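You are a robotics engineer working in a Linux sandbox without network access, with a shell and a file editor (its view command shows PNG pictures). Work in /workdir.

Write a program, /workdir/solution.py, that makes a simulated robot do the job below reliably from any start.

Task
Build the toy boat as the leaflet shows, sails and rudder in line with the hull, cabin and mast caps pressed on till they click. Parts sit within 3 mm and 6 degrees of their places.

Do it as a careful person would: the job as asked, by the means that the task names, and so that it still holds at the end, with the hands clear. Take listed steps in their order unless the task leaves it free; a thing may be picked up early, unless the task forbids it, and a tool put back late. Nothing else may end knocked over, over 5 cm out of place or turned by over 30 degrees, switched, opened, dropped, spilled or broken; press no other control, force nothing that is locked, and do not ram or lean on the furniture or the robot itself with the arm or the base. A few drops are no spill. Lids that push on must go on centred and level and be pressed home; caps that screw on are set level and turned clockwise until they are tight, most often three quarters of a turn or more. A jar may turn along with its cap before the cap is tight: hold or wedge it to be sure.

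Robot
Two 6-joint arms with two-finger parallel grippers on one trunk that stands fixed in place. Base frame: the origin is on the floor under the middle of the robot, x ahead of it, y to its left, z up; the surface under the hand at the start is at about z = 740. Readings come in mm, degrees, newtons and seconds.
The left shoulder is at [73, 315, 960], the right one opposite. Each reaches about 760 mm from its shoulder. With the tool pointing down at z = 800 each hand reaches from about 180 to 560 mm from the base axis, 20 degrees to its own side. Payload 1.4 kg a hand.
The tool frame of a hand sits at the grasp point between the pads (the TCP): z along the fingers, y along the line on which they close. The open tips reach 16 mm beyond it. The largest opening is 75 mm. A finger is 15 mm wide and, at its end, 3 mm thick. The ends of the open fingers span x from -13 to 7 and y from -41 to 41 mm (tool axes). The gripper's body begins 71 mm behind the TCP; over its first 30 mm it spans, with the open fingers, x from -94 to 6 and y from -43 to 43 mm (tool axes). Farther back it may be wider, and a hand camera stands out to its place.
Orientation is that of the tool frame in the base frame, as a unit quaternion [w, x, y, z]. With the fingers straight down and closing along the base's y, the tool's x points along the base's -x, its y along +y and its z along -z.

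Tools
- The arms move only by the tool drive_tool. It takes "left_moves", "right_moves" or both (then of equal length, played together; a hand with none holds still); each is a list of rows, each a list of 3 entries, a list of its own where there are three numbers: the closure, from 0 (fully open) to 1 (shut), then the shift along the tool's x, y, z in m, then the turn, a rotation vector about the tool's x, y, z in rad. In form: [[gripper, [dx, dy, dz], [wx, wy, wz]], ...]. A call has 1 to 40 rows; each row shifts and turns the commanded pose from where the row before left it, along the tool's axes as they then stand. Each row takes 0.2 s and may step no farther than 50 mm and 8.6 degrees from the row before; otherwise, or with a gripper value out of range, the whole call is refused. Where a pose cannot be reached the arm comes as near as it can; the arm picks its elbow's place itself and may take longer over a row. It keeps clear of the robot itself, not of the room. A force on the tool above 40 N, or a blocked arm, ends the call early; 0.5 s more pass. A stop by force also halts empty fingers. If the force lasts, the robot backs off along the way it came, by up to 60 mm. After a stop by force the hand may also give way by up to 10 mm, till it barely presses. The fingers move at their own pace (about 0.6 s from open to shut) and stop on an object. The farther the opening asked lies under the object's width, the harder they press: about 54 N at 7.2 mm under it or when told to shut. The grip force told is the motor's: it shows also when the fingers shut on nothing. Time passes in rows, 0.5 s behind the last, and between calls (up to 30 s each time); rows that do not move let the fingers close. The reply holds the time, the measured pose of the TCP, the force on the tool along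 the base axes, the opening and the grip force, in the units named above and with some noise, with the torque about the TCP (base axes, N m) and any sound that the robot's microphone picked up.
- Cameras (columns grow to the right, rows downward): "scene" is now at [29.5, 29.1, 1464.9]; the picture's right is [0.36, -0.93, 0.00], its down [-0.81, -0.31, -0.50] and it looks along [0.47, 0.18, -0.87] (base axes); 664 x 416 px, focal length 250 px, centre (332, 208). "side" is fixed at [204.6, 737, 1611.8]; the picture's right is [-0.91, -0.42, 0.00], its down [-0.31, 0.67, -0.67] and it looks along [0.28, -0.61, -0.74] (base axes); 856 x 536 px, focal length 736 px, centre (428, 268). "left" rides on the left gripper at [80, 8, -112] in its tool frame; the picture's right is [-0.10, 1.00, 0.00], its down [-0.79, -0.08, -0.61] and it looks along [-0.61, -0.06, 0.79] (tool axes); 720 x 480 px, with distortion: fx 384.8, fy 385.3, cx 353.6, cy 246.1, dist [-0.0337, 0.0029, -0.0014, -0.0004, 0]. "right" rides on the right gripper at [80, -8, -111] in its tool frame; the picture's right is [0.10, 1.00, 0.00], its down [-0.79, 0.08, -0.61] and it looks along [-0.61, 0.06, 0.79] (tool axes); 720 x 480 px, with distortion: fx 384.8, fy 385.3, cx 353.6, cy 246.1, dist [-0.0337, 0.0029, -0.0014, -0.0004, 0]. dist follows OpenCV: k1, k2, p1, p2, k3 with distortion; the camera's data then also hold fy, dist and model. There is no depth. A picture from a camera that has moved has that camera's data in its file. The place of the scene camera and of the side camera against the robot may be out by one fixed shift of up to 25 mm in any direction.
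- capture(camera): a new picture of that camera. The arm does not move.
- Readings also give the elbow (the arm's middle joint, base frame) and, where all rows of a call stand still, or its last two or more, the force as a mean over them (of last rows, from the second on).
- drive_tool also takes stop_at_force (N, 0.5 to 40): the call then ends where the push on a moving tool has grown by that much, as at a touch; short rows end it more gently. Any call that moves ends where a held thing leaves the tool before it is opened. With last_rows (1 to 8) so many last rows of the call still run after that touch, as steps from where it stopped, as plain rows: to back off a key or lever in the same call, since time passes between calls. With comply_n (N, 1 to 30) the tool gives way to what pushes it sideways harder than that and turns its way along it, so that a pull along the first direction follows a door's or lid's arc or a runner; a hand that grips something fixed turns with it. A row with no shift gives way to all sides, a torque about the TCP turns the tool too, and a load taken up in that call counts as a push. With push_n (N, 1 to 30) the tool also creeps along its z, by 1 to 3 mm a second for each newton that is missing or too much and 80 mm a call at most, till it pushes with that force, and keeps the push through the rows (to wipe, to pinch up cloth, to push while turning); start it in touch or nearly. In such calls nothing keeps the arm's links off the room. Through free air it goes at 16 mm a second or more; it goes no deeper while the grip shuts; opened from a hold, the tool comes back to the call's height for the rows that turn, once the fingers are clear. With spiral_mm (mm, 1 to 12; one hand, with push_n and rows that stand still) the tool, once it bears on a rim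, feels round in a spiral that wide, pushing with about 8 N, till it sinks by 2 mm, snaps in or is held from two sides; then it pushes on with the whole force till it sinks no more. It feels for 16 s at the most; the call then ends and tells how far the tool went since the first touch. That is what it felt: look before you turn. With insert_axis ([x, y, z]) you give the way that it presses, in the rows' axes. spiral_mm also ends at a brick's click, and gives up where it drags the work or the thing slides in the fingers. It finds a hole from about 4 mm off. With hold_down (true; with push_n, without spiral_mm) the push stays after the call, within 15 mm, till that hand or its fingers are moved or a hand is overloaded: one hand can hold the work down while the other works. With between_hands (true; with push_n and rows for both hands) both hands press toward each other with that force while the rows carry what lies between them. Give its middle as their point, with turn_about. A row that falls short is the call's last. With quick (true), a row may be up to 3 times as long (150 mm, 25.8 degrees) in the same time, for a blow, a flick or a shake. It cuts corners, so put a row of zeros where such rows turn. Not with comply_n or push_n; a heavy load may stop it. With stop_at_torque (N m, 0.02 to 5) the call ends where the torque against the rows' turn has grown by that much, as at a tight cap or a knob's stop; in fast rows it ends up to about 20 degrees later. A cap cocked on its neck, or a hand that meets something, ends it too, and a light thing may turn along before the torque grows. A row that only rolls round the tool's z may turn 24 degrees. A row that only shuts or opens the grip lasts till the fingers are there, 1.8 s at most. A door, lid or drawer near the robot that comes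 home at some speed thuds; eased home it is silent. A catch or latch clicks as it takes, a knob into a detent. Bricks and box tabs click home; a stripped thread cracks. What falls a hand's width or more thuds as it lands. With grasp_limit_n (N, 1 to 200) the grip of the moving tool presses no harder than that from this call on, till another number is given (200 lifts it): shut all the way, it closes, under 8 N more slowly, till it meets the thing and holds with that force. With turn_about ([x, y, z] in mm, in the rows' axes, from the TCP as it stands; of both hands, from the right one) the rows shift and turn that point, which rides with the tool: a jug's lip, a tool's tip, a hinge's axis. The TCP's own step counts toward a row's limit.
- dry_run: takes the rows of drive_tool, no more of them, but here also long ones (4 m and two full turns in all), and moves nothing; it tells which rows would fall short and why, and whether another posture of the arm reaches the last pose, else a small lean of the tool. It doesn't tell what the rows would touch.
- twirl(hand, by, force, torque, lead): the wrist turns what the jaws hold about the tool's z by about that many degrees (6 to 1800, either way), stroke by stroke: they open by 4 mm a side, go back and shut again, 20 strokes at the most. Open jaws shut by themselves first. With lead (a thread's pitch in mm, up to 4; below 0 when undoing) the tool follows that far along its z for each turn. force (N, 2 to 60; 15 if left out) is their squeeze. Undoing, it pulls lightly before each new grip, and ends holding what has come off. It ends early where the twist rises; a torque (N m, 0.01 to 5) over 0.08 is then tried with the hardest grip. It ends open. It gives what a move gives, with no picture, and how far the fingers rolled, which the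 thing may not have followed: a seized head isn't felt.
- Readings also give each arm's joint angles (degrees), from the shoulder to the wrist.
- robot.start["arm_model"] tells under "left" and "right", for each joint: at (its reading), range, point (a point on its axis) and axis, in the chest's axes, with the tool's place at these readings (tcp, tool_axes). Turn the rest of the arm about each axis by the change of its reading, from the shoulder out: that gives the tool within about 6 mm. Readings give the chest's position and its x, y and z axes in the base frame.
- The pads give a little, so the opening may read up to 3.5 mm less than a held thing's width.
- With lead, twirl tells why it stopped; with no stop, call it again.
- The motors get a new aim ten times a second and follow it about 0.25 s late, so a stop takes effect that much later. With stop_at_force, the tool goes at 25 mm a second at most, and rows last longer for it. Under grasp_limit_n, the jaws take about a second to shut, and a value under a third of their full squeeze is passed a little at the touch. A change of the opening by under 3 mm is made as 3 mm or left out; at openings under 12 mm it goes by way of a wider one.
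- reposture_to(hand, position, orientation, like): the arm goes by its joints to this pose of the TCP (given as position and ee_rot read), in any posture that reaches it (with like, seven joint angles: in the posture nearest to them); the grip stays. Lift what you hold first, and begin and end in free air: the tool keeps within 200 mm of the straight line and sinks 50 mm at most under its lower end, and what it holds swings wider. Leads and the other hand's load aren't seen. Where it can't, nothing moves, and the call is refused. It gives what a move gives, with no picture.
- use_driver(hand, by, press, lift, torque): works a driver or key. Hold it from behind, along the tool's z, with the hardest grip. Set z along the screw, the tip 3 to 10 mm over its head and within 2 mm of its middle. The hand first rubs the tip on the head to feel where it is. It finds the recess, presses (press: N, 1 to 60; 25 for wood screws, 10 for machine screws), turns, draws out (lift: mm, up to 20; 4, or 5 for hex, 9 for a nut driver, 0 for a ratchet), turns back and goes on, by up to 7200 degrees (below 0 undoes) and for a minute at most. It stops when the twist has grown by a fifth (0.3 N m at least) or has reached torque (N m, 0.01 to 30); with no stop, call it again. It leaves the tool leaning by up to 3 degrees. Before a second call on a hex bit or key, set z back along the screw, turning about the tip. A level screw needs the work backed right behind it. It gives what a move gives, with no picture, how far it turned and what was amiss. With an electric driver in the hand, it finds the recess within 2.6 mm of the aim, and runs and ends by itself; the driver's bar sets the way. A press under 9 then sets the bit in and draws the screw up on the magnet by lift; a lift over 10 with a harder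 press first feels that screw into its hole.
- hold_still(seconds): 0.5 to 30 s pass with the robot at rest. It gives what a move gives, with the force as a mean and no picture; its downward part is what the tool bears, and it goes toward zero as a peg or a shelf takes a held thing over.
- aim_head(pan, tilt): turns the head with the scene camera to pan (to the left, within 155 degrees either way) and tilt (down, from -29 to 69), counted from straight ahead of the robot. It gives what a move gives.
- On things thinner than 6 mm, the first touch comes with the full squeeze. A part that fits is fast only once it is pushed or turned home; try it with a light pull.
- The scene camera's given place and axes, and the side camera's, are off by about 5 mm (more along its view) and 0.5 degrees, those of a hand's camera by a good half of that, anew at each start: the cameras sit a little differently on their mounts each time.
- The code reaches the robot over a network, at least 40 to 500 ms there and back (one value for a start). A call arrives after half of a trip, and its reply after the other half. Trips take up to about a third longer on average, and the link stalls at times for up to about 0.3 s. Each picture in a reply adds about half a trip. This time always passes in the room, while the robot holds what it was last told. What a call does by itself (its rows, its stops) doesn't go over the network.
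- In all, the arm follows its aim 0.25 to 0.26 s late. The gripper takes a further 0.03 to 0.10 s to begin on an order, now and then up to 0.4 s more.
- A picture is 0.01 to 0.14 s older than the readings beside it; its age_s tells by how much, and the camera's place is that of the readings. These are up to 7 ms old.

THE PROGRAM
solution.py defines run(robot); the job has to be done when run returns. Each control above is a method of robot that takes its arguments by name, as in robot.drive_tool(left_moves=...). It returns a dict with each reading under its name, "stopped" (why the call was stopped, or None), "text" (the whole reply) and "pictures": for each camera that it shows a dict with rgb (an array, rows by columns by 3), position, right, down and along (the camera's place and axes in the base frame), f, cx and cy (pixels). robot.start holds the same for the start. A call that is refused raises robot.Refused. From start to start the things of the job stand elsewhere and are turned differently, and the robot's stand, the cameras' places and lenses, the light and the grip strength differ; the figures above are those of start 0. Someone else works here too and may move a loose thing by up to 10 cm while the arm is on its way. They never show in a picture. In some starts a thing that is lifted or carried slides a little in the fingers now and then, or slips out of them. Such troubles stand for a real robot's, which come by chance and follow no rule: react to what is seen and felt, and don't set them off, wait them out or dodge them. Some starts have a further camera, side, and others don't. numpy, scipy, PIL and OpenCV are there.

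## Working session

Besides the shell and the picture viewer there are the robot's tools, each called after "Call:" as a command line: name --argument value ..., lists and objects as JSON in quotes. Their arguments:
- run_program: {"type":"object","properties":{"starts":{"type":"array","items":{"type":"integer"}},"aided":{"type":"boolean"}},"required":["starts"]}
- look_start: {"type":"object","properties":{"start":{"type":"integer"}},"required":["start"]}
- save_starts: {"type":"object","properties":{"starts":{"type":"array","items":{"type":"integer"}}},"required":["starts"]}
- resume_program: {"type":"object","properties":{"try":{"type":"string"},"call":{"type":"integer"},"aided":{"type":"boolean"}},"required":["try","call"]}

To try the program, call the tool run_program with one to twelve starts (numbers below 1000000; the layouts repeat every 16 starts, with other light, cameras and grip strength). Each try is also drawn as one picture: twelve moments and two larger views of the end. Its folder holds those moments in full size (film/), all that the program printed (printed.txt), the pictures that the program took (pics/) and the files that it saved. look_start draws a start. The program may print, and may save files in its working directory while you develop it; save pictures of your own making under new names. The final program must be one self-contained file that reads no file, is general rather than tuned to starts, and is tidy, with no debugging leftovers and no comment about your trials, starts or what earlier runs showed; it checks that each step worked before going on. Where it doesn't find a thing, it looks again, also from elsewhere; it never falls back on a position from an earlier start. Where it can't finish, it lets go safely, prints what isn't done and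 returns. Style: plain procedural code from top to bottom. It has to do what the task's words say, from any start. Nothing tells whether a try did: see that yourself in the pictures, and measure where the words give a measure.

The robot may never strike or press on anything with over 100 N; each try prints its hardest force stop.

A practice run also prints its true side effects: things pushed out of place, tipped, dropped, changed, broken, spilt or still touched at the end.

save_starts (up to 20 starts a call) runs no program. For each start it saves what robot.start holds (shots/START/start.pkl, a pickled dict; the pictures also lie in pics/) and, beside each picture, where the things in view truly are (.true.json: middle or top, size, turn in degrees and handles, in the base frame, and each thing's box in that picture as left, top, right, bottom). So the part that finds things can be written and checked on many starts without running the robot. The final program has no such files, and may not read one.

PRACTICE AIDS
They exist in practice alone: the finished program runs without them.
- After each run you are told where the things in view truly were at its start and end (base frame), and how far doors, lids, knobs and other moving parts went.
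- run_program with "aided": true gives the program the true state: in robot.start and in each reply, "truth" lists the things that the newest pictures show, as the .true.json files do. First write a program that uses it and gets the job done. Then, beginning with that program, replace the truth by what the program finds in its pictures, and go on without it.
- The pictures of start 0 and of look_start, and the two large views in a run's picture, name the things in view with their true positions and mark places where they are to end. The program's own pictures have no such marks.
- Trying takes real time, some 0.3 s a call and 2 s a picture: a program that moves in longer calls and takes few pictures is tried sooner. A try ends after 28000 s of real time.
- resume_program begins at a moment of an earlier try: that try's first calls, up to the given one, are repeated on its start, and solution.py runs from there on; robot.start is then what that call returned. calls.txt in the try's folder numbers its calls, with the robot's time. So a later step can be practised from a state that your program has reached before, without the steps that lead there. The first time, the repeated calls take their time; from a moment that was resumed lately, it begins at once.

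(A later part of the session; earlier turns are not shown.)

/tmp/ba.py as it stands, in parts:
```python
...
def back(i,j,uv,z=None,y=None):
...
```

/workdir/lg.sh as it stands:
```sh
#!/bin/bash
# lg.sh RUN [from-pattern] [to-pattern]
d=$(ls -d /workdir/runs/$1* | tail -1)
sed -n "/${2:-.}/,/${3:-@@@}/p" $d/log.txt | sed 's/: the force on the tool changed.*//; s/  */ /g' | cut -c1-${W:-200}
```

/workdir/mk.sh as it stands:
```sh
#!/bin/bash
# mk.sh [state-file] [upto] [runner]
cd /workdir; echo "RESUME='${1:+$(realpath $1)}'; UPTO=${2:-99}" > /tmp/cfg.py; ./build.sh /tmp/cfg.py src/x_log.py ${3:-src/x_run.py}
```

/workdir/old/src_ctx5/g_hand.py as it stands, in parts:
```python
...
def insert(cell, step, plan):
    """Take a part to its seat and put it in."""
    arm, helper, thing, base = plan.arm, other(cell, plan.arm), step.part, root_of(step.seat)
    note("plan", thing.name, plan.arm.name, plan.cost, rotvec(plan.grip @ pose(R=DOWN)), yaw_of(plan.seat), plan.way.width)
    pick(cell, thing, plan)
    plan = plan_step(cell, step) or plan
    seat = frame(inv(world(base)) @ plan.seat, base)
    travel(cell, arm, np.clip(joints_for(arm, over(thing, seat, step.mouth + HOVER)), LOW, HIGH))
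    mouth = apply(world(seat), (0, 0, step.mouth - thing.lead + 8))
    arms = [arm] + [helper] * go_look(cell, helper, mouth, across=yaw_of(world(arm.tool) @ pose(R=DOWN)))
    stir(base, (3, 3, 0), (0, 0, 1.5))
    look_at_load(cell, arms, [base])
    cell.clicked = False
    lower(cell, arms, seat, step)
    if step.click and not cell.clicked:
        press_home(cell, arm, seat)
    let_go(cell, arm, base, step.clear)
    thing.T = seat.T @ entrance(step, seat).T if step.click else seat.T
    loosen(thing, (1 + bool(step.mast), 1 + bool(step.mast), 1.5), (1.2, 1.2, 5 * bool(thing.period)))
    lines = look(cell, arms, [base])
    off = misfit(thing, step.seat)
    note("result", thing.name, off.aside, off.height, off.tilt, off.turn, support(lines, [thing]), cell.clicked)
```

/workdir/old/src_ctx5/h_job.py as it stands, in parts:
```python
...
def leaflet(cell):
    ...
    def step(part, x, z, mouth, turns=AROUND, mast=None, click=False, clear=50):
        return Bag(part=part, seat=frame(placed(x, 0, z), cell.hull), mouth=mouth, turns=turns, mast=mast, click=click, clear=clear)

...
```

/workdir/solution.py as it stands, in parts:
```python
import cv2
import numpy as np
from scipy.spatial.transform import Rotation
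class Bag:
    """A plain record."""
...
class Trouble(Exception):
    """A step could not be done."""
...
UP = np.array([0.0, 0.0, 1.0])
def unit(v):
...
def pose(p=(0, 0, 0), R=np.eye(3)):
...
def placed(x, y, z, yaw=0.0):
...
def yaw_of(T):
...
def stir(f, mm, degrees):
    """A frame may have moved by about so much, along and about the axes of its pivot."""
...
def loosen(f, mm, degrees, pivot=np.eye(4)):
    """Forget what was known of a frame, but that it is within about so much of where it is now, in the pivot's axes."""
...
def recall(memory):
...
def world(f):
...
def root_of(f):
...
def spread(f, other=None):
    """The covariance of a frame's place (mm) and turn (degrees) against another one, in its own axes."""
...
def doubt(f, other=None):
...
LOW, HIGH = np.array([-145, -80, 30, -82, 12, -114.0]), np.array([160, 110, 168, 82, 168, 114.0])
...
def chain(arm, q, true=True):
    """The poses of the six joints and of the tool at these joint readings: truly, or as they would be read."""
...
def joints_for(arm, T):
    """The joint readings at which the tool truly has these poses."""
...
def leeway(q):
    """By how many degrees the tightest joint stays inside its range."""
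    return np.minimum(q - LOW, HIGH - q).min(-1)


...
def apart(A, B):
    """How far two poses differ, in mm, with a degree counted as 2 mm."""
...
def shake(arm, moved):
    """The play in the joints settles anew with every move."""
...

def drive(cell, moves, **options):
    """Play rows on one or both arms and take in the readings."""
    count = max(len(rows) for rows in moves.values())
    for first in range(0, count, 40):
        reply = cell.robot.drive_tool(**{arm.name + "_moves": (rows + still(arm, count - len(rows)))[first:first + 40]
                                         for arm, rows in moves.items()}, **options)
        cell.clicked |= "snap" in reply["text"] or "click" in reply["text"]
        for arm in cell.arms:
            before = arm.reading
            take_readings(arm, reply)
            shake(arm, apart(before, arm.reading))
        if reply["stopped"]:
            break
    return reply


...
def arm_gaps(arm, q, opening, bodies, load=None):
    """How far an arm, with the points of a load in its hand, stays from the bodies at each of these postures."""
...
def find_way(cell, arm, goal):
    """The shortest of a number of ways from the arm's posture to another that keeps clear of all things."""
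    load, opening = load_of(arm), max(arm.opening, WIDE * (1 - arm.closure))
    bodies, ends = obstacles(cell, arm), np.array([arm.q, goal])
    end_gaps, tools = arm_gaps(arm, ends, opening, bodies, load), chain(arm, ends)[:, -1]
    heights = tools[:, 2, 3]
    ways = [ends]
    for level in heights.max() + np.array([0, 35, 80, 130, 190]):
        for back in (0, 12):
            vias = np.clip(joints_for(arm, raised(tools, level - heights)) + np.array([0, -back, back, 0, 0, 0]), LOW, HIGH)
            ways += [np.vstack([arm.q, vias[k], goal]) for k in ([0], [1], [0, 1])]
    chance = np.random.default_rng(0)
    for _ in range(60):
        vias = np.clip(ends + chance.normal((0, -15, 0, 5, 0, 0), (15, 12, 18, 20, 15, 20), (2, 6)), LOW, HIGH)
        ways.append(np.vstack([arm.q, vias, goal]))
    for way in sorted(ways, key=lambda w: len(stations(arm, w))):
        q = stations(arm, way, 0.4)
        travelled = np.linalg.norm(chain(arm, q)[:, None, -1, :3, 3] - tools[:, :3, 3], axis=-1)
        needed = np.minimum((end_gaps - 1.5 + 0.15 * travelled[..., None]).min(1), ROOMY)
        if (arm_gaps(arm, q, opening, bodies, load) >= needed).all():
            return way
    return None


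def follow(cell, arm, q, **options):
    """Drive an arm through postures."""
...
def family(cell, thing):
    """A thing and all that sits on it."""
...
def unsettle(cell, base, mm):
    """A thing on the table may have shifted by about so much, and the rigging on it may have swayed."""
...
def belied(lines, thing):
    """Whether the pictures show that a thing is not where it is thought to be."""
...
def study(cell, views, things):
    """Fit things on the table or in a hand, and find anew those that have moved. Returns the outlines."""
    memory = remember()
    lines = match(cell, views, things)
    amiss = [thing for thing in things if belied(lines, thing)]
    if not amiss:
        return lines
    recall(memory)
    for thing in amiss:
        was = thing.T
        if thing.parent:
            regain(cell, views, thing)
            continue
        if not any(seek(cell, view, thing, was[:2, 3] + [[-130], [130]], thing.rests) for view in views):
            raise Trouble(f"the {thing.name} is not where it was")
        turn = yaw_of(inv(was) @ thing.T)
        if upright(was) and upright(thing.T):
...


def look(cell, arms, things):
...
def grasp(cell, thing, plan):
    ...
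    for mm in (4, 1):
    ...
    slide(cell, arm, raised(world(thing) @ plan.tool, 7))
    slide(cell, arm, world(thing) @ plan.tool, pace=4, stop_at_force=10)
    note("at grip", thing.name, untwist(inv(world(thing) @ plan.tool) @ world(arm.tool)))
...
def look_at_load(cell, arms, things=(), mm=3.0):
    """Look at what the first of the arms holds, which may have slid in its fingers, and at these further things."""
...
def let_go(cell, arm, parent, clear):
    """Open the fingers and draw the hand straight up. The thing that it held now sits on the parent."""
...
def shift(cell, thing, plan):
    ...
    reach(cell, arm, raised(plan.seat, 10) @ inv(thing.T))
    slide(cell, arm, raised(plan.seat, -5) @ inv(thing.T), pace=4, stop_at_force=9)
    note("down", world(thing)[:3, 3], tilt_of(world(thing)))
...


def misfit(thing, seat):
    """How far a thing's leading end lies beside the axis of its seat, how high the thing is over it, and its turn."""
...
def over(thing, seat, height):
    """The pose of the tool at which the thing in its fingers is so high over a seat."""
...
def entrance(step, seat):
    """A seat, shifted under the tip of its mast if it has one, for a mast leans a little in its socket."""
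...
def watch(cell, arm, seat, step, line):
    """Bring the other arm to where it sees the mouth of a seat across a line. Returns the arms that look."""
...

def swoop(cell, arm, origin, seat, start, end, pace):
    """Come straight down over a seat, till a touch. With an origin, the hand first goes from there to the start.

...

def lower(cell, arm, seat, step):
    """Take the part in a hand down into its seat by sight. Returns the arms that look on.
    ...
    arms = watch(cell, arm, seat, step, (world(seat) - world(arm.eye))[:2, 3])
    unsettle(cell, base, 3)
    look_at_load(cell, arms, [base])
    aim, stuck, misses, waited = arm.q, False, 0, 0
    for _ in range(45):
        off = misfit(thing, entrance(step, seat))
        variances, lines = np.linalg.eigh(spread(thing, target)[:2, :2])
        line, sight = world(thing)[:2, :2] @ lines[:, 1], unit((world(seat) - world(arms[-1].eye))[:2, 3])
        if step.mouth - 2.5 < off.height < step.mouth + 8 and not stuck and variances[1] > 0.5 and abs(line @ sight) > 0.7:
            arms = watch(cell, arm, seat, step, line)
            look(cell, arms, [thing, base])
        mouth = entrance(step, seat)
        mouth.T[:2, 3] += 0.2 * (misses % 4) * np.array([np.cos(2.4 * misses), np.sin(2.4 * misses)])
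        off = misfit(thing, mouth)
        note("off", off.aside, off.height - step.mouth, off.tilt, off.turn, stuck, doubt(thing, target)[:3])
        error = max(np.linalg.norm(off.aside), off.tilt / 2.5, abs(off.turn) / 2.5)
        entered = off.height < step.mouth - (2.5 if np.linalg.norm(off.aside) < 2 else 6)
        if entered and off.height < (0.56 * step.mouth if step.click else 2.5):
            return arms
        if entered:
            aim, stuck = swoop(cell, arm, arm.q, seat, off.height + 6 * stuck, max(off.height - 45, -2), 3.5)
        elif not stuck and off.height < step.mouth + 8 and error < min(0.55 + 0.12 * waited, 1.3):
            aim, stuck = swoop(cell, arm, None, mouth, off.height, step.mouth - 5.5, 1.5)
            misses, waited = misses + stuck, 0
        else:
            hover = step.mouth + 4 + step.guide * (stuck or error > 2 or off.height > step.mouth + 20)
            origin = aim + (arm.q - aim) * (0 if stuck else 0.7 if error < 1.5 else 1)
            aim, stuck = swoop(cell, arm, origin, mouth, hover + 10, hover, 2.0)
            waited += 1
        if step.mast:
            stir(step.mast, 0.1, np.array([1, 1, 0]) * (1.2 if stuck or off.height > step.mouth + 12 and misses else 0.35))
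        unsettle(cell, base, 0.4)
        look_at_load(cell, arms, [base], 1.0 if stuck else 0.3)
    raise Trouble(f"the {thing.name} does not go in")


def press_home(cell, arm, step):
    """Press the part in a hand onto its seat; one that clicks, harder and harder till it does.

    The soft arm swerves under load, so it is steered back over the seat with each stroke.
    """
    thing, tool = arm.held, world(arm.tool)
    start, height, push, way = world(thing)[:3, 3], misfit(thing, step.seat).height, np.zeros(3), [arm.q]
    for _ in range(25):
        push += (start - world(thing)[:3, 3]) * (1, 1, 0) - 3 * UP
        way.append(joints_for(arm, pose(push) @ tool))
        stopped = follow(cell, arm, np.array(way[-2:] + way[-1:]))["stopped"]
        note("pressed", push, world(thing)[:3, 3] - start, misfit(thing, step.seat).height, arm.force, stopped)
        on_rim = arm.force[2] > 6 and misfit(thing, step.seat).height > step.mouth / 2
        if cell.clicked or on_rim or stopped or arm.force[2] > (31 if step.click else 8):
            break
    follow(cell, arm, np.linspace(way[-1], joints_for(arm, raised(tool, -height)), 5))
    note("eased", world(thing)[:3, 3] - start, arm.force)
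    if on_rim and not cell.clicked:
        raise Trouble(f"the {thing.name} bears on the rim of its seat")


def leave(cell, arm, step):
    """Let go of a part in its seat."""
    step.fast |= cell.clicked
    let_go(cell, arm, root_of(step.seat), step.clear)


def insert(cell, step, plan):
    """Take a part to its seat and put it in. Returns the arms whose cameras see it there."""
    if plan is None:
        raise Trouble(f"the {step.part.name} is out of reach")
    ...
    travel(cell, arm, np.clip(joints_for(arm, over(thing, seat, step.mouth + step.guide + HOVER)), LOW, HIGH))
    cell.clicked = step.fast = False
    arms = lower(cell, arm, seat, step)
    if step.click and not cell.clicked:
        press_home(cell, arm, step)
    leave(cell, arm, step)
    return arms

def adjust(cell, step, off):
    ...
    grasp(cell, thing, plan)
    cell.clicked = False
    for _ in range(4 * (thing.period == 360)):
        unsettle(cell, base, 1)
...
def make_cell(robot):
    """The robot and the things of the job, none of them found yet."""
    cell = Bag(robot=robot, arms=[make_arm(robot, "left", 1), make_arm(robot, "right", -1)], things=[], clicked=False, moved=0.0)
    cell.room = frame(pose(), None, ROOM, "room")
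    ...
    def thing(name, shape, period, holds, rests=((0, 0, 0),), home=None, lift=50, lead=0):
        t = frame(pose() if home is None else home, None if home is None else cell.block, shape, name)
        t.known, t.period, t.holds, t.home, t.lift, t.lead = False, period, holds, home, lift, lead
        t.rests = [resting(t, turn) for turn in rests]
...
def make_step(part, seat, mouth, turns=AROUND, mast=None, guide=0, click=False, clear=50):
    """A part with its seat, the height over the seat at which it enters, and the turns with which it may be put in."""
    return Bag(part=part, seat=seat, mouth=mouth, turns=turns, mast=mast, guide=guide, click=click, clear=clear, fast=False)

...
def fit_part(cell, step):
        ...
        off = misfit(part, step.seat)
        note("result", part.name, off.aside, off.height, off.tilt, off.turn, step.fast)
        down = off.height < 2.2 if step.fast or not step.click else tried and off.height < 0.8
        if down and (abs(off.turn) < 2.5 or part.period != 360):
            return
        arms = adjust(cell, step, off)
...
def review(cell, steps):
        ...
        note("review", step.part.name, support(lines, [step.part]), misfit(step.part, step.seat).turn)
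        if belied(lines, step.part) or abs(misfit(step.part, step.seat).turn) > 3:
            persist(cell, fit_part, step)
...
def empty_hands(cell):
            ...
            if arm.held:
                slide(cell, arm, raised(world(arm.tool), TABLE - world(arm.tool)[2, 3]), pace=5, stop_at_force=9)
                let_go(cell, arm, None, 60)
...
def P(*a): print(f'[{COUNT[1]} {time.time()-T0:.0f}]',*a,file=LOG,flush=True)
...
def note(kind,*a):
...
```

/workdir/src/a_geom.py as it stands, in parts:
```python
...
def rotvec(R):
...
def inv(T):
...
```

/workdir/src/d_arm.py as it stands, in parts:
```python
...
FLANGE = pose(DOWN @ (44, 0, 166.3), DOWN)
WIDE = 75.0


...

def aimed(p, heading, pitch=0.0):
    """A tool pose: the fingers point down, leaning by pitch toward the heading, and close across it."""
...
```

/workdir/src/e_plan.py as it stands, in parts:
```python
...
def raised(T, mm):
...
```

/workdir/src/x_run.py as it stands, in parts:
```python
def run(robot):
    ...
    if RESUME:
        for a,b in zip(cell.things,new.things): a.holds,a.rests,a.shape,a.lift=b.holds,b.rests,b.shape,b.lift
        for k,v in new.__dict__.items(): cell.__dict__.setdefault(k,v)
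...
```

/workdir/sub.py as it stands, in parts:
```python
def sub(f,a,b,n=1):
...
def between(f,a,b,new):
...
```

View /workdir/view/a.png

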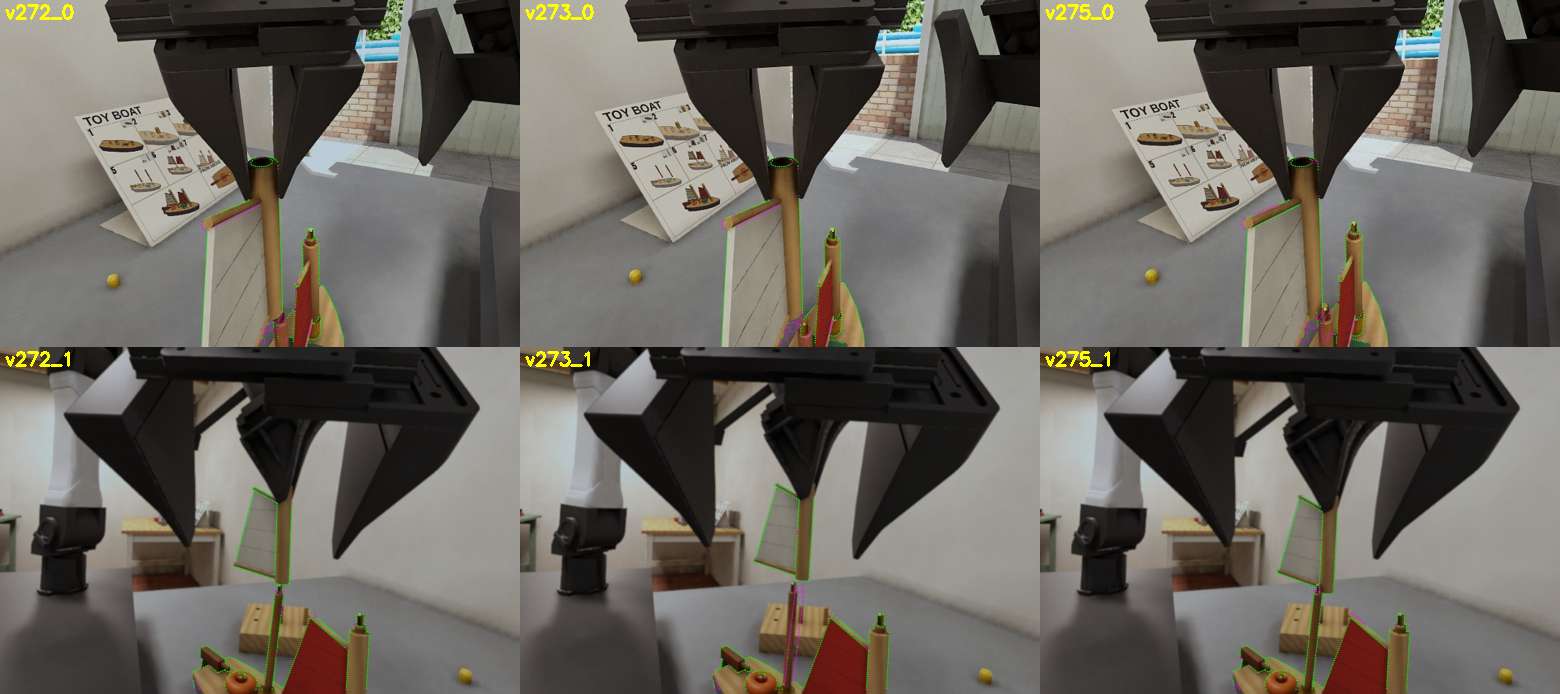

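```bash
cd /workdir && cat sub.py && python - <<'E'
from sub import *
sub('a_','import cv2\n','import re\n\nimport cv2\n')
sub('d_','''    """By how many degrees the tightest joint stays inside its range."""
    return np.minimum(q - LOW, HIGH - q).min(-1)
''','''    """By how many degrees the tightest joint stays inside its range, or the wrist off the first joint's axis."""
    upper, fore, hand = np.moveaxis(np.radians(np.cumsum(q[..., 1:4], -1)), -1, 0)
    radius = 20 + 264 * np.sin(upper) + 245 * np.sin(fore) - 60 * np.cos(fore) + 74 * np.sin(hand)
    return np.minimum(np.minimum(q - LOW, HIGH - q).min(-1), (radius - 70) / 4)
''')
sub('d_','''def drive(cell, moves, **options):''','''def listen(cell, reply):
    """Note that the snap-on part that is nearest to a hand has clicked home or popped off."""
    for sound in re.findall(r"\\b(snap|click|pop)\\b", reply["text"]):
        tools = np.array([world(arm.tool)[:3, 3] for arm in cell.arms])
        part = min([cell.cabin] + cell.caps, key=lambda p: np.linalg.norm(tools - world(p)[:3, 3], axis=1).min())
        part.fast = sound != "pop"


def drive(cell, moves, **options):''')
sub('d_','''        cell.clicked |= "snap" in reply["text"] or "click" in reply["text"]
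''','')
sub('d_','''            shake(arm, apart(before, arm.reading))
''','''            shake(arm, apart(before, arm.reading))
        listen(cell, reply)
''')
sub('e_','''        if (arm_gaps(arm, q, opening, bodies, load) >= needed).all():''','''        if leeway(q).min() > min(leeway(ends).min(), 0) - 2 and (arm_gaps(arm, q, opening, bodies, load) >= needed).all():''')
sub('f_','''    amiss = [thing for thing in things if belied(lines, thing)]
    if not amiss:
        return lines
    recall(memory)
''','''    amiss = [thing for thing in things if belied(lines, thing)]
    swayed = [mast for mast in cell.masts if mast.parent is cell.hull and len(family(cell, mast)) == 1
              and any(belied([o], mast) for o in lines)]
    if not amiss + swayed:
        return lines
    recall(memory)
    for mast in swayed:
        mast.T = placed(*mast.T[:3, 3], yaw_of(mast.T))
        loosen(mast, 0.3, (2.2, 2.2, 0))
''')
sub('g_',''', pace=4, stop_at_force=10)''',''', pace=4)''')
sub('g_',''', pace=4, stop_at_force=9)''',''', pace=4)''')
between('g_','def swoop(','def lower(','''def swoop(cell, arm, origin, seat, start, end, pace, force):
    """Come straight down over a seat. With an origin, the hand first goes from there to the start.

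    Returns the posture last aimed at, and whether the hand was held back.
    """
    heights = np.linspace(start, end, 2 + int((start - end) / pace))
    q = joints_for(arm, over(arm.held, seat, heights))
    if origin is not None:
        follow(cell, arm, np.linspace(origin, q[0], 4))
    stopped = follow(cell, arm, q, stop_at_force=force)["stopped"]
    height = misfit(arm.held, seat).height
    return q[np.abs(heights - height).argmin() if stopped else -1], bool(stopped) or height > end + 3


''')
between('g_','    aim, stuck, misses, waited = arm.q, False, 0, 0','def press_home(','''    aim, stuck, misses, waited = arm.q, False, 0, 0
    for force in np.linspace(12, 26, 45):
        off = misfit(thing, entrance(step, seat))
        variances, lines = np.linalg.eigh(spread(thing, target)[:2, :2])
        line, sight = world(thing)[:2, :2] @ lines[:, 1], unit((world(seat) - world(arms[-1].eye))[:2, 3])
        if step.mouth - 2.5 < off.height < step.mouth + 8 + step.guide and not stuck and variances[1] > 0.5 and abs(line @ sight) > 0.7:
            arms = watch(cell, arm, seat, step, line)
            look(cell, arms, [thing, base])
        mouth = entrance(step, seat)
        mouth.T[:2, 3] += 0.2 * (misses % 4) * np.array([np.cos(2.4 * misses), np.sin(2.4 * misses)])
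        off = misfit(thing, mouth)
        note("off", off.aside, off.height - step.mouth, off.tilt, off.turn, stuck, doubt(thing, target)[:3])
        error = max(np.linalg.norm(off.aside), off.tilt / 2.5, abs(off.turn) / 2.5)
        entered = off.height < step.mouth - (2.5 if np.linalg.norm(off.aside) < 2 else 6)
        if entered and off.height < (0.56 * step.mouth if step.click else 2.5):
            return arms
        if entered:
            aim, stuck = swoop(cell, arm, arm.q, seat, off.height + 6 * stuck, max(off.height - 45, -2), 3.5, force)
        elif not stuck and off.height < step.mouth + 8 and error < min(0.55 + 0.12 * waited, 1.3):
            aim, stuck = swoop(cell, arm, None, mouth, off.height, min(off.height - 9, step.mouth - 5), 1.5, force)
            misses, waited = misses + stuck, 0
        else:
            hover = step.mouth + 4 + step.guide * (stuck or error > 2 or off.height > step.mouth + 20)
            origin = aim + (arm.q - aim) * (0 if stuck else 0.7 if error < 1.5 else 1)
            aim, stuck = swoop(cell, arm, origin, mouth, hover + 10, hover, 2.0, force)
            waited += 1
        stuck = stuck and misfit(thing, seat).height < step.mouth + step.guide + 2
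        if step.mast:
            stir(step.mast, 0.1, np.array([1, 1, 0]) * (1.2 if stuck or off.height > step.mouth + 12 and misses else 0.35))
        unsettle(cell, base, 0.4)
        look_at_load(cell, arms, [base], 1.0 if stuck else 0.3)
    raise Trouble(f"the {thing.name} does not go in")


''')
sub('g_','min(off.height - 9, step.mouth - 5)','step.mouth - 5.5')
sub('g_','''    unsettle(cell, base, 3)
    look_at_load(cell, arms, [base])
''','''    unsettle(cell, base, 3)
    if step.mast:
        stir(step.mast, 0.1, (1.5, 1.5, 0))
    look_at_load(cell, arms, [base])
''')
between('g_','def press_home(','def insert(','''def press_home(cell, arm, step):
    """Press the part in a hand onto its seat; one that clicks, harder and harder till it does. Then ease off.

    The soft arm swerves under load, so it is steered back over the seat with each stroke.
    """
    thing, tool, aim = arm.held, world(arm.tool), arm.q
    start, push, trend = world(thing)[:3, 3], np.zeros(3), np.zeros(3)

    def stroke(change):
        nonlocal aim, push
        push, before = push + change, aim
        aim = joints_for(arm, pose(push) @ tool)
        stopped = follow(cell, arm, np.array([before, aim, aim]))["stopped"]
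        note("pressed", push, world(thing)[:3, 3] - start, misfit(thing, step.seat).height, arm.force, stopped)
        return stopped

    for _ in range(45):
        swerve = (start - world(thing)[:3, 3] + 0.3 * arm.force) * (1, 1, 0)
        trend = np.clip(trend + 0.3 * swerve, -3, 3)
        stopped, height = stroke(0.8 * swerve + trend - 3 * UP), misfit(thing, step.seat).height
        astray = height < -22 or arm.force[2] > 7 and height > step.mouth / 2
        if stopped or astray or (thing.fast or arm.force[2] > 31 if step.click else arm.force[2] > 8):
            break
    while arm.force[2] > 3 and push[2] < -4:
        stroke(-push * min(0.35, 12 / -push[2]))
    if astray and not thing.fast:
        raise Trouble(f"the {thing.name} is not in line with its seat")


''')
sub('g_','''    cell.clicked = step.fast = False
    arms = lower(cell, arm, seat, step)
    if step.click and not cell.clicked:
        press_home(cell, arm, step)
    leave(cell, arm, step)
''','''    thing.fast = False
    arms = lower(cell, arm, seat, step)
    if step.click and not thing.fast:
        press_home(cell, arm, step)
    let_go(cell, arm, base, step.clear)
''')
sub('g_','''    cell.clicked = False
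''','''    thing.fast = False
''')
sub('g_','''    leave(cell, arm, step)
    return [arm]''','''    let_go(cell, arm, base, step.clear)
    return [arm]''')
sub('h_','things=[], clicked=False, moved=0.0)','things=[], moved=0.0)')
sub('h_','''t.known, t.period, t.holds, t.home, t.lift, t.lead = False, period, holds, home, lift, lead''','''t.known, t.fast, t.period, t.holds, t.home, t.lift, t.lead = False, False, period, holds, home, lift, lead''')
sub('h_',', clear=clear, fast=False)',', clear=clear)')
sub('h_','off.turn, step.fast)','off.turn, part.fast)')
sub('h_','''off.height < 2.2 if step.fast or not step.click else tried and off.height < 0.8
        if down and (abs(off.turn) < 2.5 or part.period != 360):
''','''off.height < 2.2 if part.fast or not step.click else tried and off.height < 0.7
        if down and (abs(off.turn) < 2.5 or part.period != 360):
            part.fast = True
''')
sub('h_','''        if belied(lines, step.part) or abs(misfit(step.part, step.seat).turn) > 3:''','''        if not step.part.fast or belied(lines, step.part) or abs(misfit(step.part, step.seat).turn) > 3:''')
sub('h_','pace=5, stop_at_force=9)','pace=5, stop_at_force=14)')
sub('x_run',"a.holds,a.rests,a.shape,a.lift=b.holds,b.rests,b.shape,b.lift","a.holds,a.rests,a.shape,a.lift=b.holds,b.rests,b.shape,b.lift; a.__dict__.setdefault('fast',root_of(a) is cell.hull)")
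E
./mk.sh runs/022_start26/state_0088_ballast.pkl 2; grep -n "UPTO" src/x_run.py; python - <<'E'
import sys; sys.path.insert(0,'/workdir')
import os; os.chdir('/tmp')
import importlib.util
s=importlib.util.spec_from_file_location('s','/workdir/solution.py'); m=importlib.util.module_from_spec(s); s.loader.exec_module(m)
import numpy as np
print(m.leeway(m.PARKED), m.leeway(np.array([71,-68,125.7,72,107.6,-11.6])), m.leeway(np.array([[27,-58,139,51,76,-7.]])))
E
```

```text
def sub(f,a,b,n=1):
    f='/workdir/src/'+[x for x in __import__('os').listdir('/workdir/src') if x.startswith(f)][0]
    s=open(f).read(); assert a in s,(f,a); open(f,'w').write(s.replace(a,b) if n==0 else s.replace(a,b,n))
def between(f,a,b,new):
    f='/workdir/src/'+[x for x in __import__('os').listdir('/workdir/src') if x.startswith(f)][0]
    s=open(f).read(); i=s.index(a); j=s.index(b,i+1) if b else len(s); open(f,'w').write(s[:i]+new+s[j:])
19:        while cell.stage-2<UPTO and cell.stage<len(tasks):
10.0 -15.703240589049118 [3.4]
```

Call:
resume_program --try "022_start26" --call 88 --aided true

```text
start 26: the program ran to its end; ended at 219 s after 64 calls; force stops 0; side effects: none; picture: runs/023_start26/film.png
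truly, at the start (base frame, mm): boat hull middle [410.0, 215.0, 773.0], turned 28.0 degrees; ballast weight middle [610.0, 259.0, 756.0], turned 40.0 degrees; life ring middle [608.0, 53.0, 747.0], turned 141.0 degrees; rudder middle [545.0, 463.0, 769.0], turned 119.0 degrees; mast middle [400.0, 517.0, 827.0], turned -61.0 degrees; white sail middle [455.0, 522.0, 831.0], turned -61.0 degrees; mast middle [429.0, 465.0, 827.0], turned -61.0 degrees; red sail middle [499.0, 546.0, 831.0], turned -61.0 degrees; boat cabin middle [647.0, -60.0, 751.0], turned -38.0 degrees; mast cap middle [428.0, 42.0, 750.0], turned -128.0 degrees; mast cap middle [446.0, -27.0, 750.0], turned 62.0 degrees; rigging block middle [464.0, 501.0, 777.0], turned -61.0 degrees
truly, at the end (base frame, mm): boat hull middle [307.0, 59.0, 773.0], turned -74.0 degrees; ballast weight middle [312.0, 40.0, 779.0], turned -17.0 degrees; life ring middle [608.0, 53.0, 747.0], turned 141.0 degrees; rudder middle [545.0, 463.0, 769.0], turned 119.0 degrees; mast middle [400.0, 517.0, 827.0], turned -61.0 degrees; white sail middle [455.0, 522.0, 831.0], turned -61.0 degrees; mast middle [429.0, 465.0, 827.0], turned -61.0 degrees; red sail middle [499.0, 546.0, 831.0], turned -61.0 degrees; boat cabin middle [312.0, 40.0, 791.0], turned 107.0 degrees; mast cap middle [428.0, 42.0, 750.0], turned -128.0 degrees; mast cap middle [446.0, -27.0, 750.0], turned 62.0 degrees; rigging block middle [464.0, 501.0, 777.0], turned -61.0 degrees
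DONE 4 152
```

```bash
cd /workdir && cat > l.sh <<'E'
#!/bin/bash
./lg.sh "$@" | grep -v 'look v' | grep -v '\] seek' | grep -v 'in hand' | grep -v 'review' | cut -c1-${C:-120}
E
chmod +x l.sh; ./l.sh 023 . 'state cabin'
```

```text
[88 88] plan cabin right 4.3 [ 78.9 -0. 161.8] -75.0 [ 0. 0. 11.]
[89 90] truth mast [429. 465. 827.] -61.0 0
[89 90] truth mast cap [446. -27. 750.] 62.0 0
[97 96] at grip cabin [ 1.5 -1.4 1.1 -0.2 0.1 0.1]
[98 97] gripped 43.0 43
[104 112] off [4.1 0.5] 21.4 0.6 -1.0 False [0.6 0.3 0.2]
[108 117] off [ 0.2 -0.8] 8.0 0.2 -0.2 False [0.5 0.3 0.2]
[112 121] off [-2. -1.5] 3.7 0.1 0.3 False [0.4 0.2 0.2]
[116 125] off [-0.5 -1.3] 4.0 0.2 0.2 False [0.4 0.2 0.2]
[120 130] off [ 0.1 -0.2] 3.2 0.2 0.1 False [0.4 0.2 0.2]
[123 134] off [-0.7 0.3] -3.9 0.6 0.3 False [0.4 0.2 0.2]
[124 135] pressed [-0.1 -0.6 -3. ] [-0.2 0.3 -0.5] 1.1 [ 0.4 -1. 5.4] None
[125 137] pressed [ 0.3 -1.4 -6. ] [-1.2 1.4 -0.8] 0.8 [-1.9 -4. 9.4] None
[126 139] pressed [ 1.1 -4.6 -9. ] [-1. 0.7 -1.5] 0.1 [-0.9 -2.8 10.2] None
[127 140] pressed [ 2.2 -7.3 -12. ] [-0.4 0.5 -2. ] -0.4 [-3.3 -3.6 11.3] None
[128 142] pressed [ 2.1 -10.6 -15. ] [-0. -0.3 -2. ] -0.4 [ 0.4 -0.4 11.5] None
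[129 143] pressed [ 2.6 -12.4 -18. ] [-0.2 -0.1 -2.4] -0.9 [-1.4 -1.3 12.8] None
[130 145] pressed [ 2.7 -14.7 -21. ] [ 0. -0.5 -2.6] -1.0 [-1.8 -1.2 14.2] None
[131 146] pressed [ 2.4 -16.5 -24. ] [-0.7 -0.1 -2.9] -1.3 [-1.1 -0.2 15.6] None
[132 148] pressed [ 2.9 -18.5 -27. ] [-0.9 0.2 -3.2] -1.6 [-2.4 -1.5 17.1] None
[133 149] pressed [ 3.3 -21.1 -30. ] [-0.4 -0.1 -3.4] -1.8 [-3.6 -1.4 18.4] None
[134 151] pressed [ 2.9 -23.7 -33. ] [-0.8 0.1 -3.9] -2.3 [-2.1 0.1 19.1] None
[135 152] pressed [ 3.2 -26. -36. ] [-1.1 -0.1 -4.5] -2.9 [-3.1 0.6 21.5] None
[136 154] pressed [ 3.5 -28. -39. ] [-1.6 0.2 -4.8] -3.2 [-2.4 -0.3 24. ] None
[137 155] pressed [ 4.7 -30.5 -42. ] [-1.8 -0. -5.3] -3.7 [-2.9 -0.6 23.8] None
[138 156] pressed [ 6.2 -32.9 -45. ] [-1.8 -0.1 -5.8] -4.2 [-4. 3.1 22.5] None
[139 158] pressed [ 7.6 -34.1 -48. ] [-1.9 -0.7 -6.2] -4.6 [-3.3 3.4 25.5] None
[140 159] pressed [ 9.5 -34.3 -51. ] [-1.9 -0.1 -7.2] -5.6 [-4.8 0. 26. ] None
[141 160] pressed [ 11.3 -35.7 -54. ] [-2. -0.2 -8.7] -7.1 [-6.3 0.3 25.9] None
[142 162] says heard: snap
[142 162] pressed [ 12.8 -36.8 -57. ] [ -2.5 -0.3 -10. ] -8.4 [-5.8 1.5 27.3] None
[143 163] pressed [ 10.1 -29.1 -45. ] [-1.1 1.2 -6.4] -4.8 [-1.9 0.5 17.1] None
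[144 164] pressed [ 7.4 -21.3 -33. ] [-0.7 1.3 -5.5] -3.9 [ 0.7 -0.2 11.6] None
[145 166] pressed [ 4.8 -13.9 -21.5] [-0. 0.7 -4.1] -2.5 [0.7 0.5 5.2] None
[146 167] pressed [ 3.1 -9. -13.9] [-0.5 0.6 -3.5] -1.9 [0.5 0.8 3.2] None
[147 168] pressed [ 2. -5.9 -9.1] [ 0.1 -0.8 -3. ] -1.4 [-0.4 1.1 -0.4] None
[152 172] seen on cabin hull 235.0 0.90
[152 172] result cabin [ 0.1 -0.2] 0.0 0.3 1.7 True
[152 172] == state cabin
[152 172] hull True [310.3 57.9 740. ] -74.2 0.1 [2.7 2.7 0.2 0.1 0.1 0.4]
[152 172] rigging block True [468.9 500.9 740. ] -61.1 0.1 [3.6 3.2 0.2 0.1 0.1 0.4]
[152 172] ballast True [315.8 38.5 762. ] -59.4 0.2 [2.8 2.8 0.3 0.9 1. 0.4]
[152 172] cabin True [315.6 38.4 780.1] -72.5 0.3 [2.7 2.7 0.3 0.3 0.3 0.5]
[152 172] life ring True [612.9 54.6 740. ] 0.2 0.0 [3.1 3.6 0.2 0.1 0.1 7.7]
[152 172] mast cap True [434.1 42.9 740. ] 0.2 0.0 [2.8 2.9 0.2 0.1 0.1 7.5]
[152 172] mast cap True [452.3 -26.8 740. ] 0.5 0.0 [2.8 3. 0.2 0.1 0.1 7.6]
[152 172] mast True [434.6 464.8 751.8] -61.1 0.1 [3.4 3.2 0.3 0.2 0.2 0.4]
[152 172] mast True [405.5 517.1 751.9] -61.1 0.3 [3.4 3.4 0.3 0.3 0.2 0.4]
[152 172] red sail True [524.1 509.1 778.2] -61.4 1.2 [3.8 3.2 0.3 0.4 0.3 0.9]
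[152 172] white sail True [480.9 485.1 778.1] -59.8 1.2 [3.6 3.2 0.3 0.3 0.2 0.6]
[152 172] rudder True [546.2 469.8 778.1] 117.1 0.8 [3.8 3.1 0.3 0.6 0.5 0.9]
[152 172] left [-9.3 0.7 2. -0.1 -0.5 0.1] [-0.2 0.4 0.1 -3.4 -0.8 -1.2] [ 3. -1.2 0.2 0.1 -0. -0.3] [0.3 0.3 0.4 0.1 0.
[152 172] right [ 2.6 -2.2 3.7 -0.1 -0.7 -0.2] [-0.4 0.9 0.6 -1. -1.7 -1.2] [ 0.9 -2. 3.5 -0.1 0. -0.1] [0.2 0.2 0.4 0.1
```

```bash
cd /workdir && python - <<'E'
from sub import *
sub('g_','''        stopped = follow(cell, arm, np.array([before, aim, aim]))["stopped"]
''','''        reply = follow(cell, arm, np.array([before, aim, aim, aim]))
        stopped = reply["stopped"]
        note("raw", arm.name, aim.tolist(), arm.q.tolist(), arm.force.tolist(), list(reply[arm.name + "_wrist_torque"]))
''')
E
./mk.sh runs/022_start26/state_0400_sail.pkl 10
```

```text
(no output)
```

Call:
resume_program --try "022_start26" --call 400 --aided true

```text
start 26: the program ran to its end; ended at 677 s after 99 calls; force stops 0; side effects: none; picture: runs/024_start26/film.png
truly, at the start (base frame, mm): boat hull middle [410.0, 215.0, 773.0], turned 28.0 degrees; ballast weight middle [610.0, 259.0, 756.0], turned 40.0 degrees; life ring middle [608.0, 53.0, 747.0], turned 141.0 degrees; rudder middle [545.0, 463.0, 769.0], turned 119.0 degrees; mast middle [400.0, 517.0, 827.0], turned -61.0 degrees; white sail middle [455.0, 522.0, 831.0], turned -61.0 degrees; mast middle [429.0, 465.0, 827.0], turned -61.0 degrees; red sail middle [499.0, 546.0, 831.0], turned -61.0 degrees; boat cabin middle [647.0, -60.0, 751.0], turned -38.0 degrees; mast cap middle [428.0, 42.0, 750.0], turned -128.0 degrees; mast cap middle [446.0, -27.0, 750.0], turned 62.0 degrees; rigging block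 middle [464.0, 501.0, 777.0], turned -61.0 degrees
truly, at the end (base frame, mm): boat hull middle [307.0, 62.0, 773.0], turned -75.0 degrees; ballast weight middle [313.0, 43.0, 779.0], turned -17.0 degrees; life ring middle [285.0, 141.0, 788.0], turned 96.0 degrees; rudder middle [269.0, 202.0, 771.0], turned -75.0 degrees; mast middle [296.0, 98.0, 855.0], turned -125.0 degrees; white sail middle [285.0, 138.0, 858.0], turned -74.0 degrees; mast middle [327.0, -8.0, 855.0], turned -139.0 degrees; red sail middle [317.0, 33.0, 858.0], turned -76.0 degrees; boat cabin middle [313.0, 43.0, 792.0], turned 106.0 degrees; mast cap middle [327.0, -5.0, 930.0], turned -160.0 degrees; mast cap middle [295.0, 101.0, 930.0], turned 123.0 degrees
DONE 12 499
```

```bash
cd /workdir && ./l.sh 024 . | grep -v raw | head -80; cat > t_k.py <<'E'
import sys,re,os,pickle,numpy as np,glob
os.chdir('/tmp')
import importlib.util
s=importlib.util.spec_from_file_location('s','/workdir/solution.py'); m=importlib.util.module_from_spec(s); s.loader.exec_module(m)
cell=m.make_cell(m.Bag(start=pickle.load(open('/workdir/shots/0/start.pkl','rb'))))
np.set_printoptions(precision=2,suppress=True,linewidth=200)
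for l in open(glob.glob('/workdir/runs/'+sys.argv[1]+'*/log.txt')[0]):
    if ' raw ' in l:
        name=l.split(' raw ')[1].split()[0]; aim,q,F,T=[np.array(eval(x)) for x in re.findall(r'\[[^\]]*\]',l)[1:]]
        arm=cell.arms[name=='right']; P=m.chain(arm,q,False)
        ax=np.einsum('ijk,ik->ij',P[:6,:3,:3],arm.axes)
        tau=(np.cross(ax,(P[6,:3,3]-P[:6,:3,3])/1000)@F+ax@T)
        print(name,'dq',q-aim,'tau',tau,'T',T,'Fz',F[2])
E
python t_k.py 024
```

```text
[400 380] plan mast cap right 1.0 [ 0. -20. 0.] 45.3 [ 0. 0. 12.5]
[401 383] truth mast [327. -8. 855.] -137.0 2
[401 383] truth mast cap [446. -27. 750.] 62.0 0
[407 388] at grip mast cap [-0.2 0.4 0.9 -0.1 0. -0.4]
[408 389] gripped 16.6 18
[414 402] off [-6.3 -4.5] 25.9 0.3 0.0 False [0.8 0.4 0.6]
[418 408] off [ 0.8 -0.2] 3.5 0.9 0.0 False [0.5 0.3 0.4]
[422 414] off [1.9 1.5] 6.1 0.6 0.0 False [0.5 0.3 0.4]
[426 419] off [-0.5 0.3] 5.2 0.6 0.0 False [0.5 0.3 0.4]
[429 426] off [0.1 0. ] -6.4 0.6 0.0 False [0.5 0.3 0.4]
[430 429] pressed [ 0.4 0.2 -3. ] [ 0.8 -0.7 -2.7] 0.5 [1. 0.1 2.4] None
[431 432] pressed [-0.1 1.1 -6. ] [ 2.8 1.4 -3.5] -0.3 [1.4 1.2 7.4] None
[432 435] pressed [-2.8 0.3 -9. ] [ 2.6 3.1 -4.3] -1.1 [1.4 0.8 9.5] None
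[433 438] pressed [ -5.9 -2.9 -12. ] [ 3.3 3.8 -5.4] -2.1 [ 0.8 -1. 13.4] None
[434 441] pressed [-10.7 -8.3 -15. ] [ 2.6 2.1 -6. ] -2.8 [ 0.7 1.1 15.3] None
[435 443] pressed [-15.6 -12.3 -18. ] [ 0.9 2.2 -6.1] -2.8 [ 0.7 0.9 17.2] None
[436 446] pressed [-19.1 -16.9 -21. ] [ 1. 1.8 -7.1] -3.9 [ 0.3 0.4 19.6] None
[437 449] says heard: snap
[437 449] pressed [-22.8 -21.2 -24. ] [ 0.5 1. -8.2] -4.9 [ 0.6 -0.4 18.9] None
[438 451] pressed [-14.8 -13.8 -15.6] [ 1.4 1.3 -6.7] -3.4 [-1.6 -2.2 9. ] None
[439 454] pressed [ -9.6 -9. -10.1] [ 1.1 -1.1 -5.3] -2.0 [-1.6 -2. 2.8] None
[443 459] seen on mast cap mast 77.0 1.00
[443 459] result mast cap [-4.7 1.4] -0.5 2.1 0.0 True
[443 459] == state cap
[443 459] plan mast cap left 1.0 [ 0. -28. 0.] -29.8 [ 0. 0. 12.5]
[454 469] at grip mast cap [-0.4 -1. -1.4 -0.1 -0.1 0.2]
[455 470] gripped 16.6 18
[461 484] off [ 5.1 -2.8] 23.8 0.4 0.0 False [0.8 0.4 0.5]
[465 489] off [-2.2 0.5] 5.5 0.5 0.0 False [0.6 0.3 0.4]
[469 494] off [-0.4 0.8] 3.2 0.3 0.0 False [0.5 0.3 0.4]
[473 499] off [0.4 1. ] 4.2 0.1 0.0 False [0.5 0.3 0.4]
[477 505] off [0.2 1.3] 4.0 0.3 0.0 False [0.5 0.3 0.3]
[481 510] off [-0.4 -0.4] 4.3 0.2 0.0 False [0.5 0.3 0.3]
[484 516] off [-0.1 -0.4] -4.8 0.4 0.0 False [0.5 0.3 0.4]
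[485 519] pressed [-0. 0.3 -3. ] [-0.3 0.2 -3.8] 1.0 [-0.3 0.9 0.6] None
[486 521] pressed [ 0.2 0.5 -6. ] [ 2.8 -2.1 -4.4] 0.4 [-2.1 1.2 2.4] None
[487 524] pressed [-3.5 3.3 -9. ] [ 3.5 -3.9 -4.6] 0.2 [2.5 0.1 7.8] None
[488 527] pressed [ -7.6 8.5 -12. ] [ 4. -2.7 -5. ] -0.2 [ 2.1 -0.3 7.7] None
[489 530] pressed [-13.1 13.4 -15. ] [ 2. 0.3 -6. ] -1.2 [0.9 0. 9.6] None
[490 532] pressed [-17.5 15.9 -18. ] [ 2.6 0.4 -6.4] -1.6 [ 0.9 -0.9 12.3] None
[491 535] pressed [-22.4 17.9 -21. ] [ 0.2 2.3 -6.9] -2.1 [ 0.9 -1.5 12. ] None
[492 538] pressed [-25.3 17.5 -24. ] [ 1.2 -0.4 -7.4] -2.6 [ 1.9 0.6 14.8] None
[493 540] says heard: snap
[493 540] pressed [-28.8 19.9 -27. ] [-0.4 0.3 -9.9] -5.1 [ 0. 0.4 16.3] None
[494 543] pressed [-18.7 12.9 -17.6] [ 0.9 -1.8 -6.9] -2.1 [-1.1 0.4 8.8] None
[495 546] pressed [-12.2 8.4 -11.4] [ 0.2 -0.5 -6.1] -1.3 [-1.4 0.7 2.2] None
[499 551] seen on mast cap mast 81.0 1.00
[499 551] result mast cap [-5.1 -1.9] -0.0 2.4 0.0 True
[499 551] == state cap
[499 551] hull True [313.2 61.7 740. ] -74.5 0.2 [2.7 2.7 0.2 0.1 0.1 0.4]
[499 551] rigging block True [468.5 503.3 740. ] -61.0 0.1 [3.7 3.3 0.2 0.1 0.1 0.5]
[499 551] ballast True [318.6 42.3 761.9] -59.6 0.2 [2.7 2.7 0.3 1. 1. 0.4]
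[499 551] cabin True [318.6 42.4 781.5] -74.5 0.4 [2.7 2.7 0.2 0.1 0.1 0.4]
[499 551] life ring True [290.7 140.8 779.8] -74.4 0.6 [2.7 2.7 0.2 0.4 0.5 0.4]
[499 551] mast cap True [333. -4.5 920.5] 45.5 2.6 [2.7 2.7 0.3 0.4 0.4 0.4]
[499 551] mast cap True [300.9 100.1 920.4] -29.2 2.4 [2.7 2.7 0.4 0.4 0.4 0.4]
[499 551] mast True [333.3 -10.7 779.3] -44.5 2.6 [2.7 2.8 0.3 0.2 0.2 0.4]
[499 551] mast True [304.1 95.1 779.3] -29.3 2.4 [2.7 2.7 0.3 0.2 0.2 0.4]
[499 551] red sail True [333.6 -9.9 806.8] -76.4 3.2 [2.7 2.7 0.3 0.2 0.2 0.4]
[499 551] white sail True [303.4 95.4 806.2] -73.2 3.0 [2.7 2.7 0.3 0.2 0.2 0.4]
[499 551] rudder True [276.7 193.8 780.4] -74.2 2.0 [2.7 2.8 0.3 0.2 0.3 0.8]
[499 551] left [-9.6 0.7 2.1 -0.1 -0.4 0.1] [-0.2 0.5 -0. -3.4 -0.8 -1.3] [ 2.8 -1.2 0. 0. 0. -0.3] [0.5 0.5 0.6 0.1 0.1
[499 551] right [ 2.8 -2.8 2.9 -0.4 -0.7 -0.2] [-0.4 0.7 0.3 -0.9 -1.9 -0.9] [ 0.8 -1.9 3.6 -0. 0. -0.1] [0.5 0.7 0.8 0.
right dq [-0.2  -0.1   0.08  0.02 -0.14 -0.02] tau [-0.29 -0.87 -0.84 -0.22  0.14 -0.02] T [-0.04  0.02 -0.02] Fz 2.4
right dq [-0.32 -0.21 -0.17 -0.25 -0.13 -0.21] tau [-0.1  -2.77 -2.54 -0.64  0.01  0.02] T [-0.01  0.09 -0.01] Fz 7.4
right dq [-0.23 -0.43 -0.24 -0.9   0.07 -0.38] tau [-0.21 -3.55 -3.08 -0.66  0.09 -0.01] T [-0.04  0.09 -0.01] Fz 9.5
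right dq [-0.33 -0.39 -0.54 -1.75 -0.04 -0.37] tau [-0.49 -5.05 -3.86 -0.51  0.28 -0.09] T [-0.05  0.01  0.02] Fz 13.4
right dq [-0.42 -0.53 -0.64 -2.79 -0.07 -0.43] tau [ 0.1  -5.78 -4.92 -1.05  0.01 -0.01] T [-0.02  0.02  0.01] Fz 15.3
right dq [-0.27 -0.66 -0.88 -3.63  0.15 -0.59] tau [ 0.05 -6.46 -5.51 -1.17  0.03 -0.02] T [-0.02  0.05  0.02] Fz 17.2
right dq [-0.29 -0.71 -0.99 -4.69  0.1  -0.51] tau [ 0.07 -7.41 -6.23 -1.33  0.01 -0.04] T [0.05 0.01 0.05] Fz 19.6
right dq [-0.19 -0.88 -0.91 -5.8   0.34 -0.47] tau [-0.23 -7.11 -5.98 -1.28  0.2  -0.1 ] T [ 0.   -0.03  0.05] Fz 18.9
right dq [ 0.02 -0.45 -0.47 -4.2   0.63 -0.3 ] tau [-0.08 -3.51 -2.17 -0.03  0.11 -0.06] T [ 0.11 -0.14  0.03] Fz 9.0
right dq [-0.11 -0.4  -0.03 -2.75  0.55 -0.29] tau [-0.1  -1.17 -0.31  0.31  0.09  0.01] T [ 0.1  -0.14 -0.04] Fz 2.8
left dq [ 0.04 -0.15  0.35 -0.36  0.02  0.08] tau [-0.14 -0.1   0.1   0.21  0.07 -0.04] T [ 0.02  0.05 -0.01] Fz 0.6
left dq [-0.   -0.05 -0.07 -0.73 -0.06  0.09] tau [ 0.06 -0.6  -0.04  0.43 -0.04  0.05] T [0.01 0.03 0.06] Fz 2.4
left dq [ 0.16  0.21 -0.53 -1.66 -0.01  0.  ] tau [-0.5  -2.24 -2.96 -0.94  0.3  -0.06] T [ 0.    0.04 -0.01] Fz 7.8
left dq [ 0.32  0.08 -0.46 -3.09  0.33  0.37] tau [-0.35 -2.29 -3.04 -1.05  0.24 -0.  ] T [-0.04 -0.03  0.02] Fz 7.7
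left dq [ 0.13 -0.   -0.48 -3.95  0.17  0.21] tau [-0.17 -2.78 -3.38 -0.98  0.11  0.02] T [-0.08 -0.01  0.  ] Fz 9.6
left dq [ 0.   -0.1  -0.43 -5.25  0.34 -0.01] tau [ 0.05 -3.56 -4.5  -1.41  0.07  0.01] T [-0.04 -0.06 -0.01] Fz 12.3
left dq [-0.2  -0.39 -0.5  -5.59  0.43 -0.31] tau [ 0.17 -3.52 -4.61 -1.57  0.01  0.06] T [-0.08 -0.11  0.01] Fz 12.0
left dq [-0.19 -0.33 -0.69 -6.4   0.73 -0.54] tau [-0.44 -4.26 -5.36 -1.67  0.39 -0.11] T [-0.05 -0.07 -0.06] Fz 14.8
left dq [-0.15 -0.32 -0.53 -7.19  0.82 -0.49] tau [-0.03 -4.64 -5.54 -1.58  0.2  -0.06] T [-0.05 -0.1  -0.06] Fz 16.3
left dq [ 0.15 -0.19 -0.15 -5.37  0.78 -0.  ] tau [ 0.1  -2.63 -2.78 -0.68  0.06  0.02] T [-0.09 -0.17  0.02] Fz 8.8
left dq [ 0.06  0.03 -0.03 -3.4   0.56  0.17] tau [ 0.11 -0.75 -0.45  0.01 -0.   -0.01] T [-0.08 -0.16 -0.01] Fz 2.2
```

```bash
cd /workdir && cp src/g_hand.py old/g_hand_steer.py && python - <<'E'
from sub import *
sub('d_','''WIDE = 75.0
''','''STIFFNESS = np.array([8, 8, 6, 0.24, 0.24, 0.24])  # N m for each degree
WIDE = 75.0
''')
sub('d_','''def aimed(''','''def softness(arm, point):
    """By how many degrees each joint gives way for each newton with which the hand presses down on a point."""
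    poses = chain(arm, arm.q)[:6]
    axes = (poses[:, :3, :3] @ arm.axes[..., None])[..., 0]
    return np.cross(point - poses[:, :3, 3], axes)[:, 2] / 1000 / STIFFNESS


def aimed(''')
between('g_','def press_home(','def insert(','''def press_home(cell, arm, step):
    """Press the part in a hand onto its seat; one that clicks, harder and harder till it does. Then ease off.

    Each joint is aimed ahead by what it will give way, and the hand is steered back over the seat with each stroke.
    """
    thing, tool, first = arm.held, world(arm.tool), arm.q
    start, aim, give = world(thing)[:3, 3], first, softness(arm, world(thing)[:3, 3])

    def stroke(goal):
        reply = follow(cell, arm, np.vstack([np.linspace(aim, goal, 2 + int(np.abs(goal - aim).max() / 3)), goal]))
        note("pressed", goal - first, world(thing)[:3, 3] - start, rotvec(inv(tool) @ world(arm.tool)), misfit(thing, step.seat).height, arm.force, reply["stopped"])
        note("raw", arm.name, goal.tolist(), arm.q.tolist(), arm.force.tolist(), list(reply[arm.name + "_wrist_torque"]))
        return goal, reply["stopped"]

    for _ in range(35):
        swerve = joints_for(arm, raised(tool, world(thing)[2, 3] - start[2])) - arm.q
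        aim, stopped = stroke(np.clip(aim + 2.5 * give + 0.7 * swerve, LOW - 4, HIGH + 4))
        height = misfit(thing, step.seat).height
        astray = height < -22 or arm.force[2] > 7 and height > step.mouth / 2
        if stopped or astray or (thing.fast or arm.force[2] > 34 if step.click else arm.force[2] > 8):
            break
    for _ in range(8):
        if arm.force[2] > 3:
            aim, _ = stroke(aim + (first - aim) * min(0.4, 8 / arm.force[2]))
    if astray and not thing.fast:
        raise Trouble(f"the {thing.name} is not in line with its seat")


''')
E
./mk.sh runs/022_start26/state_0088_ballast.pkl 2
```

```text
(no output)
```

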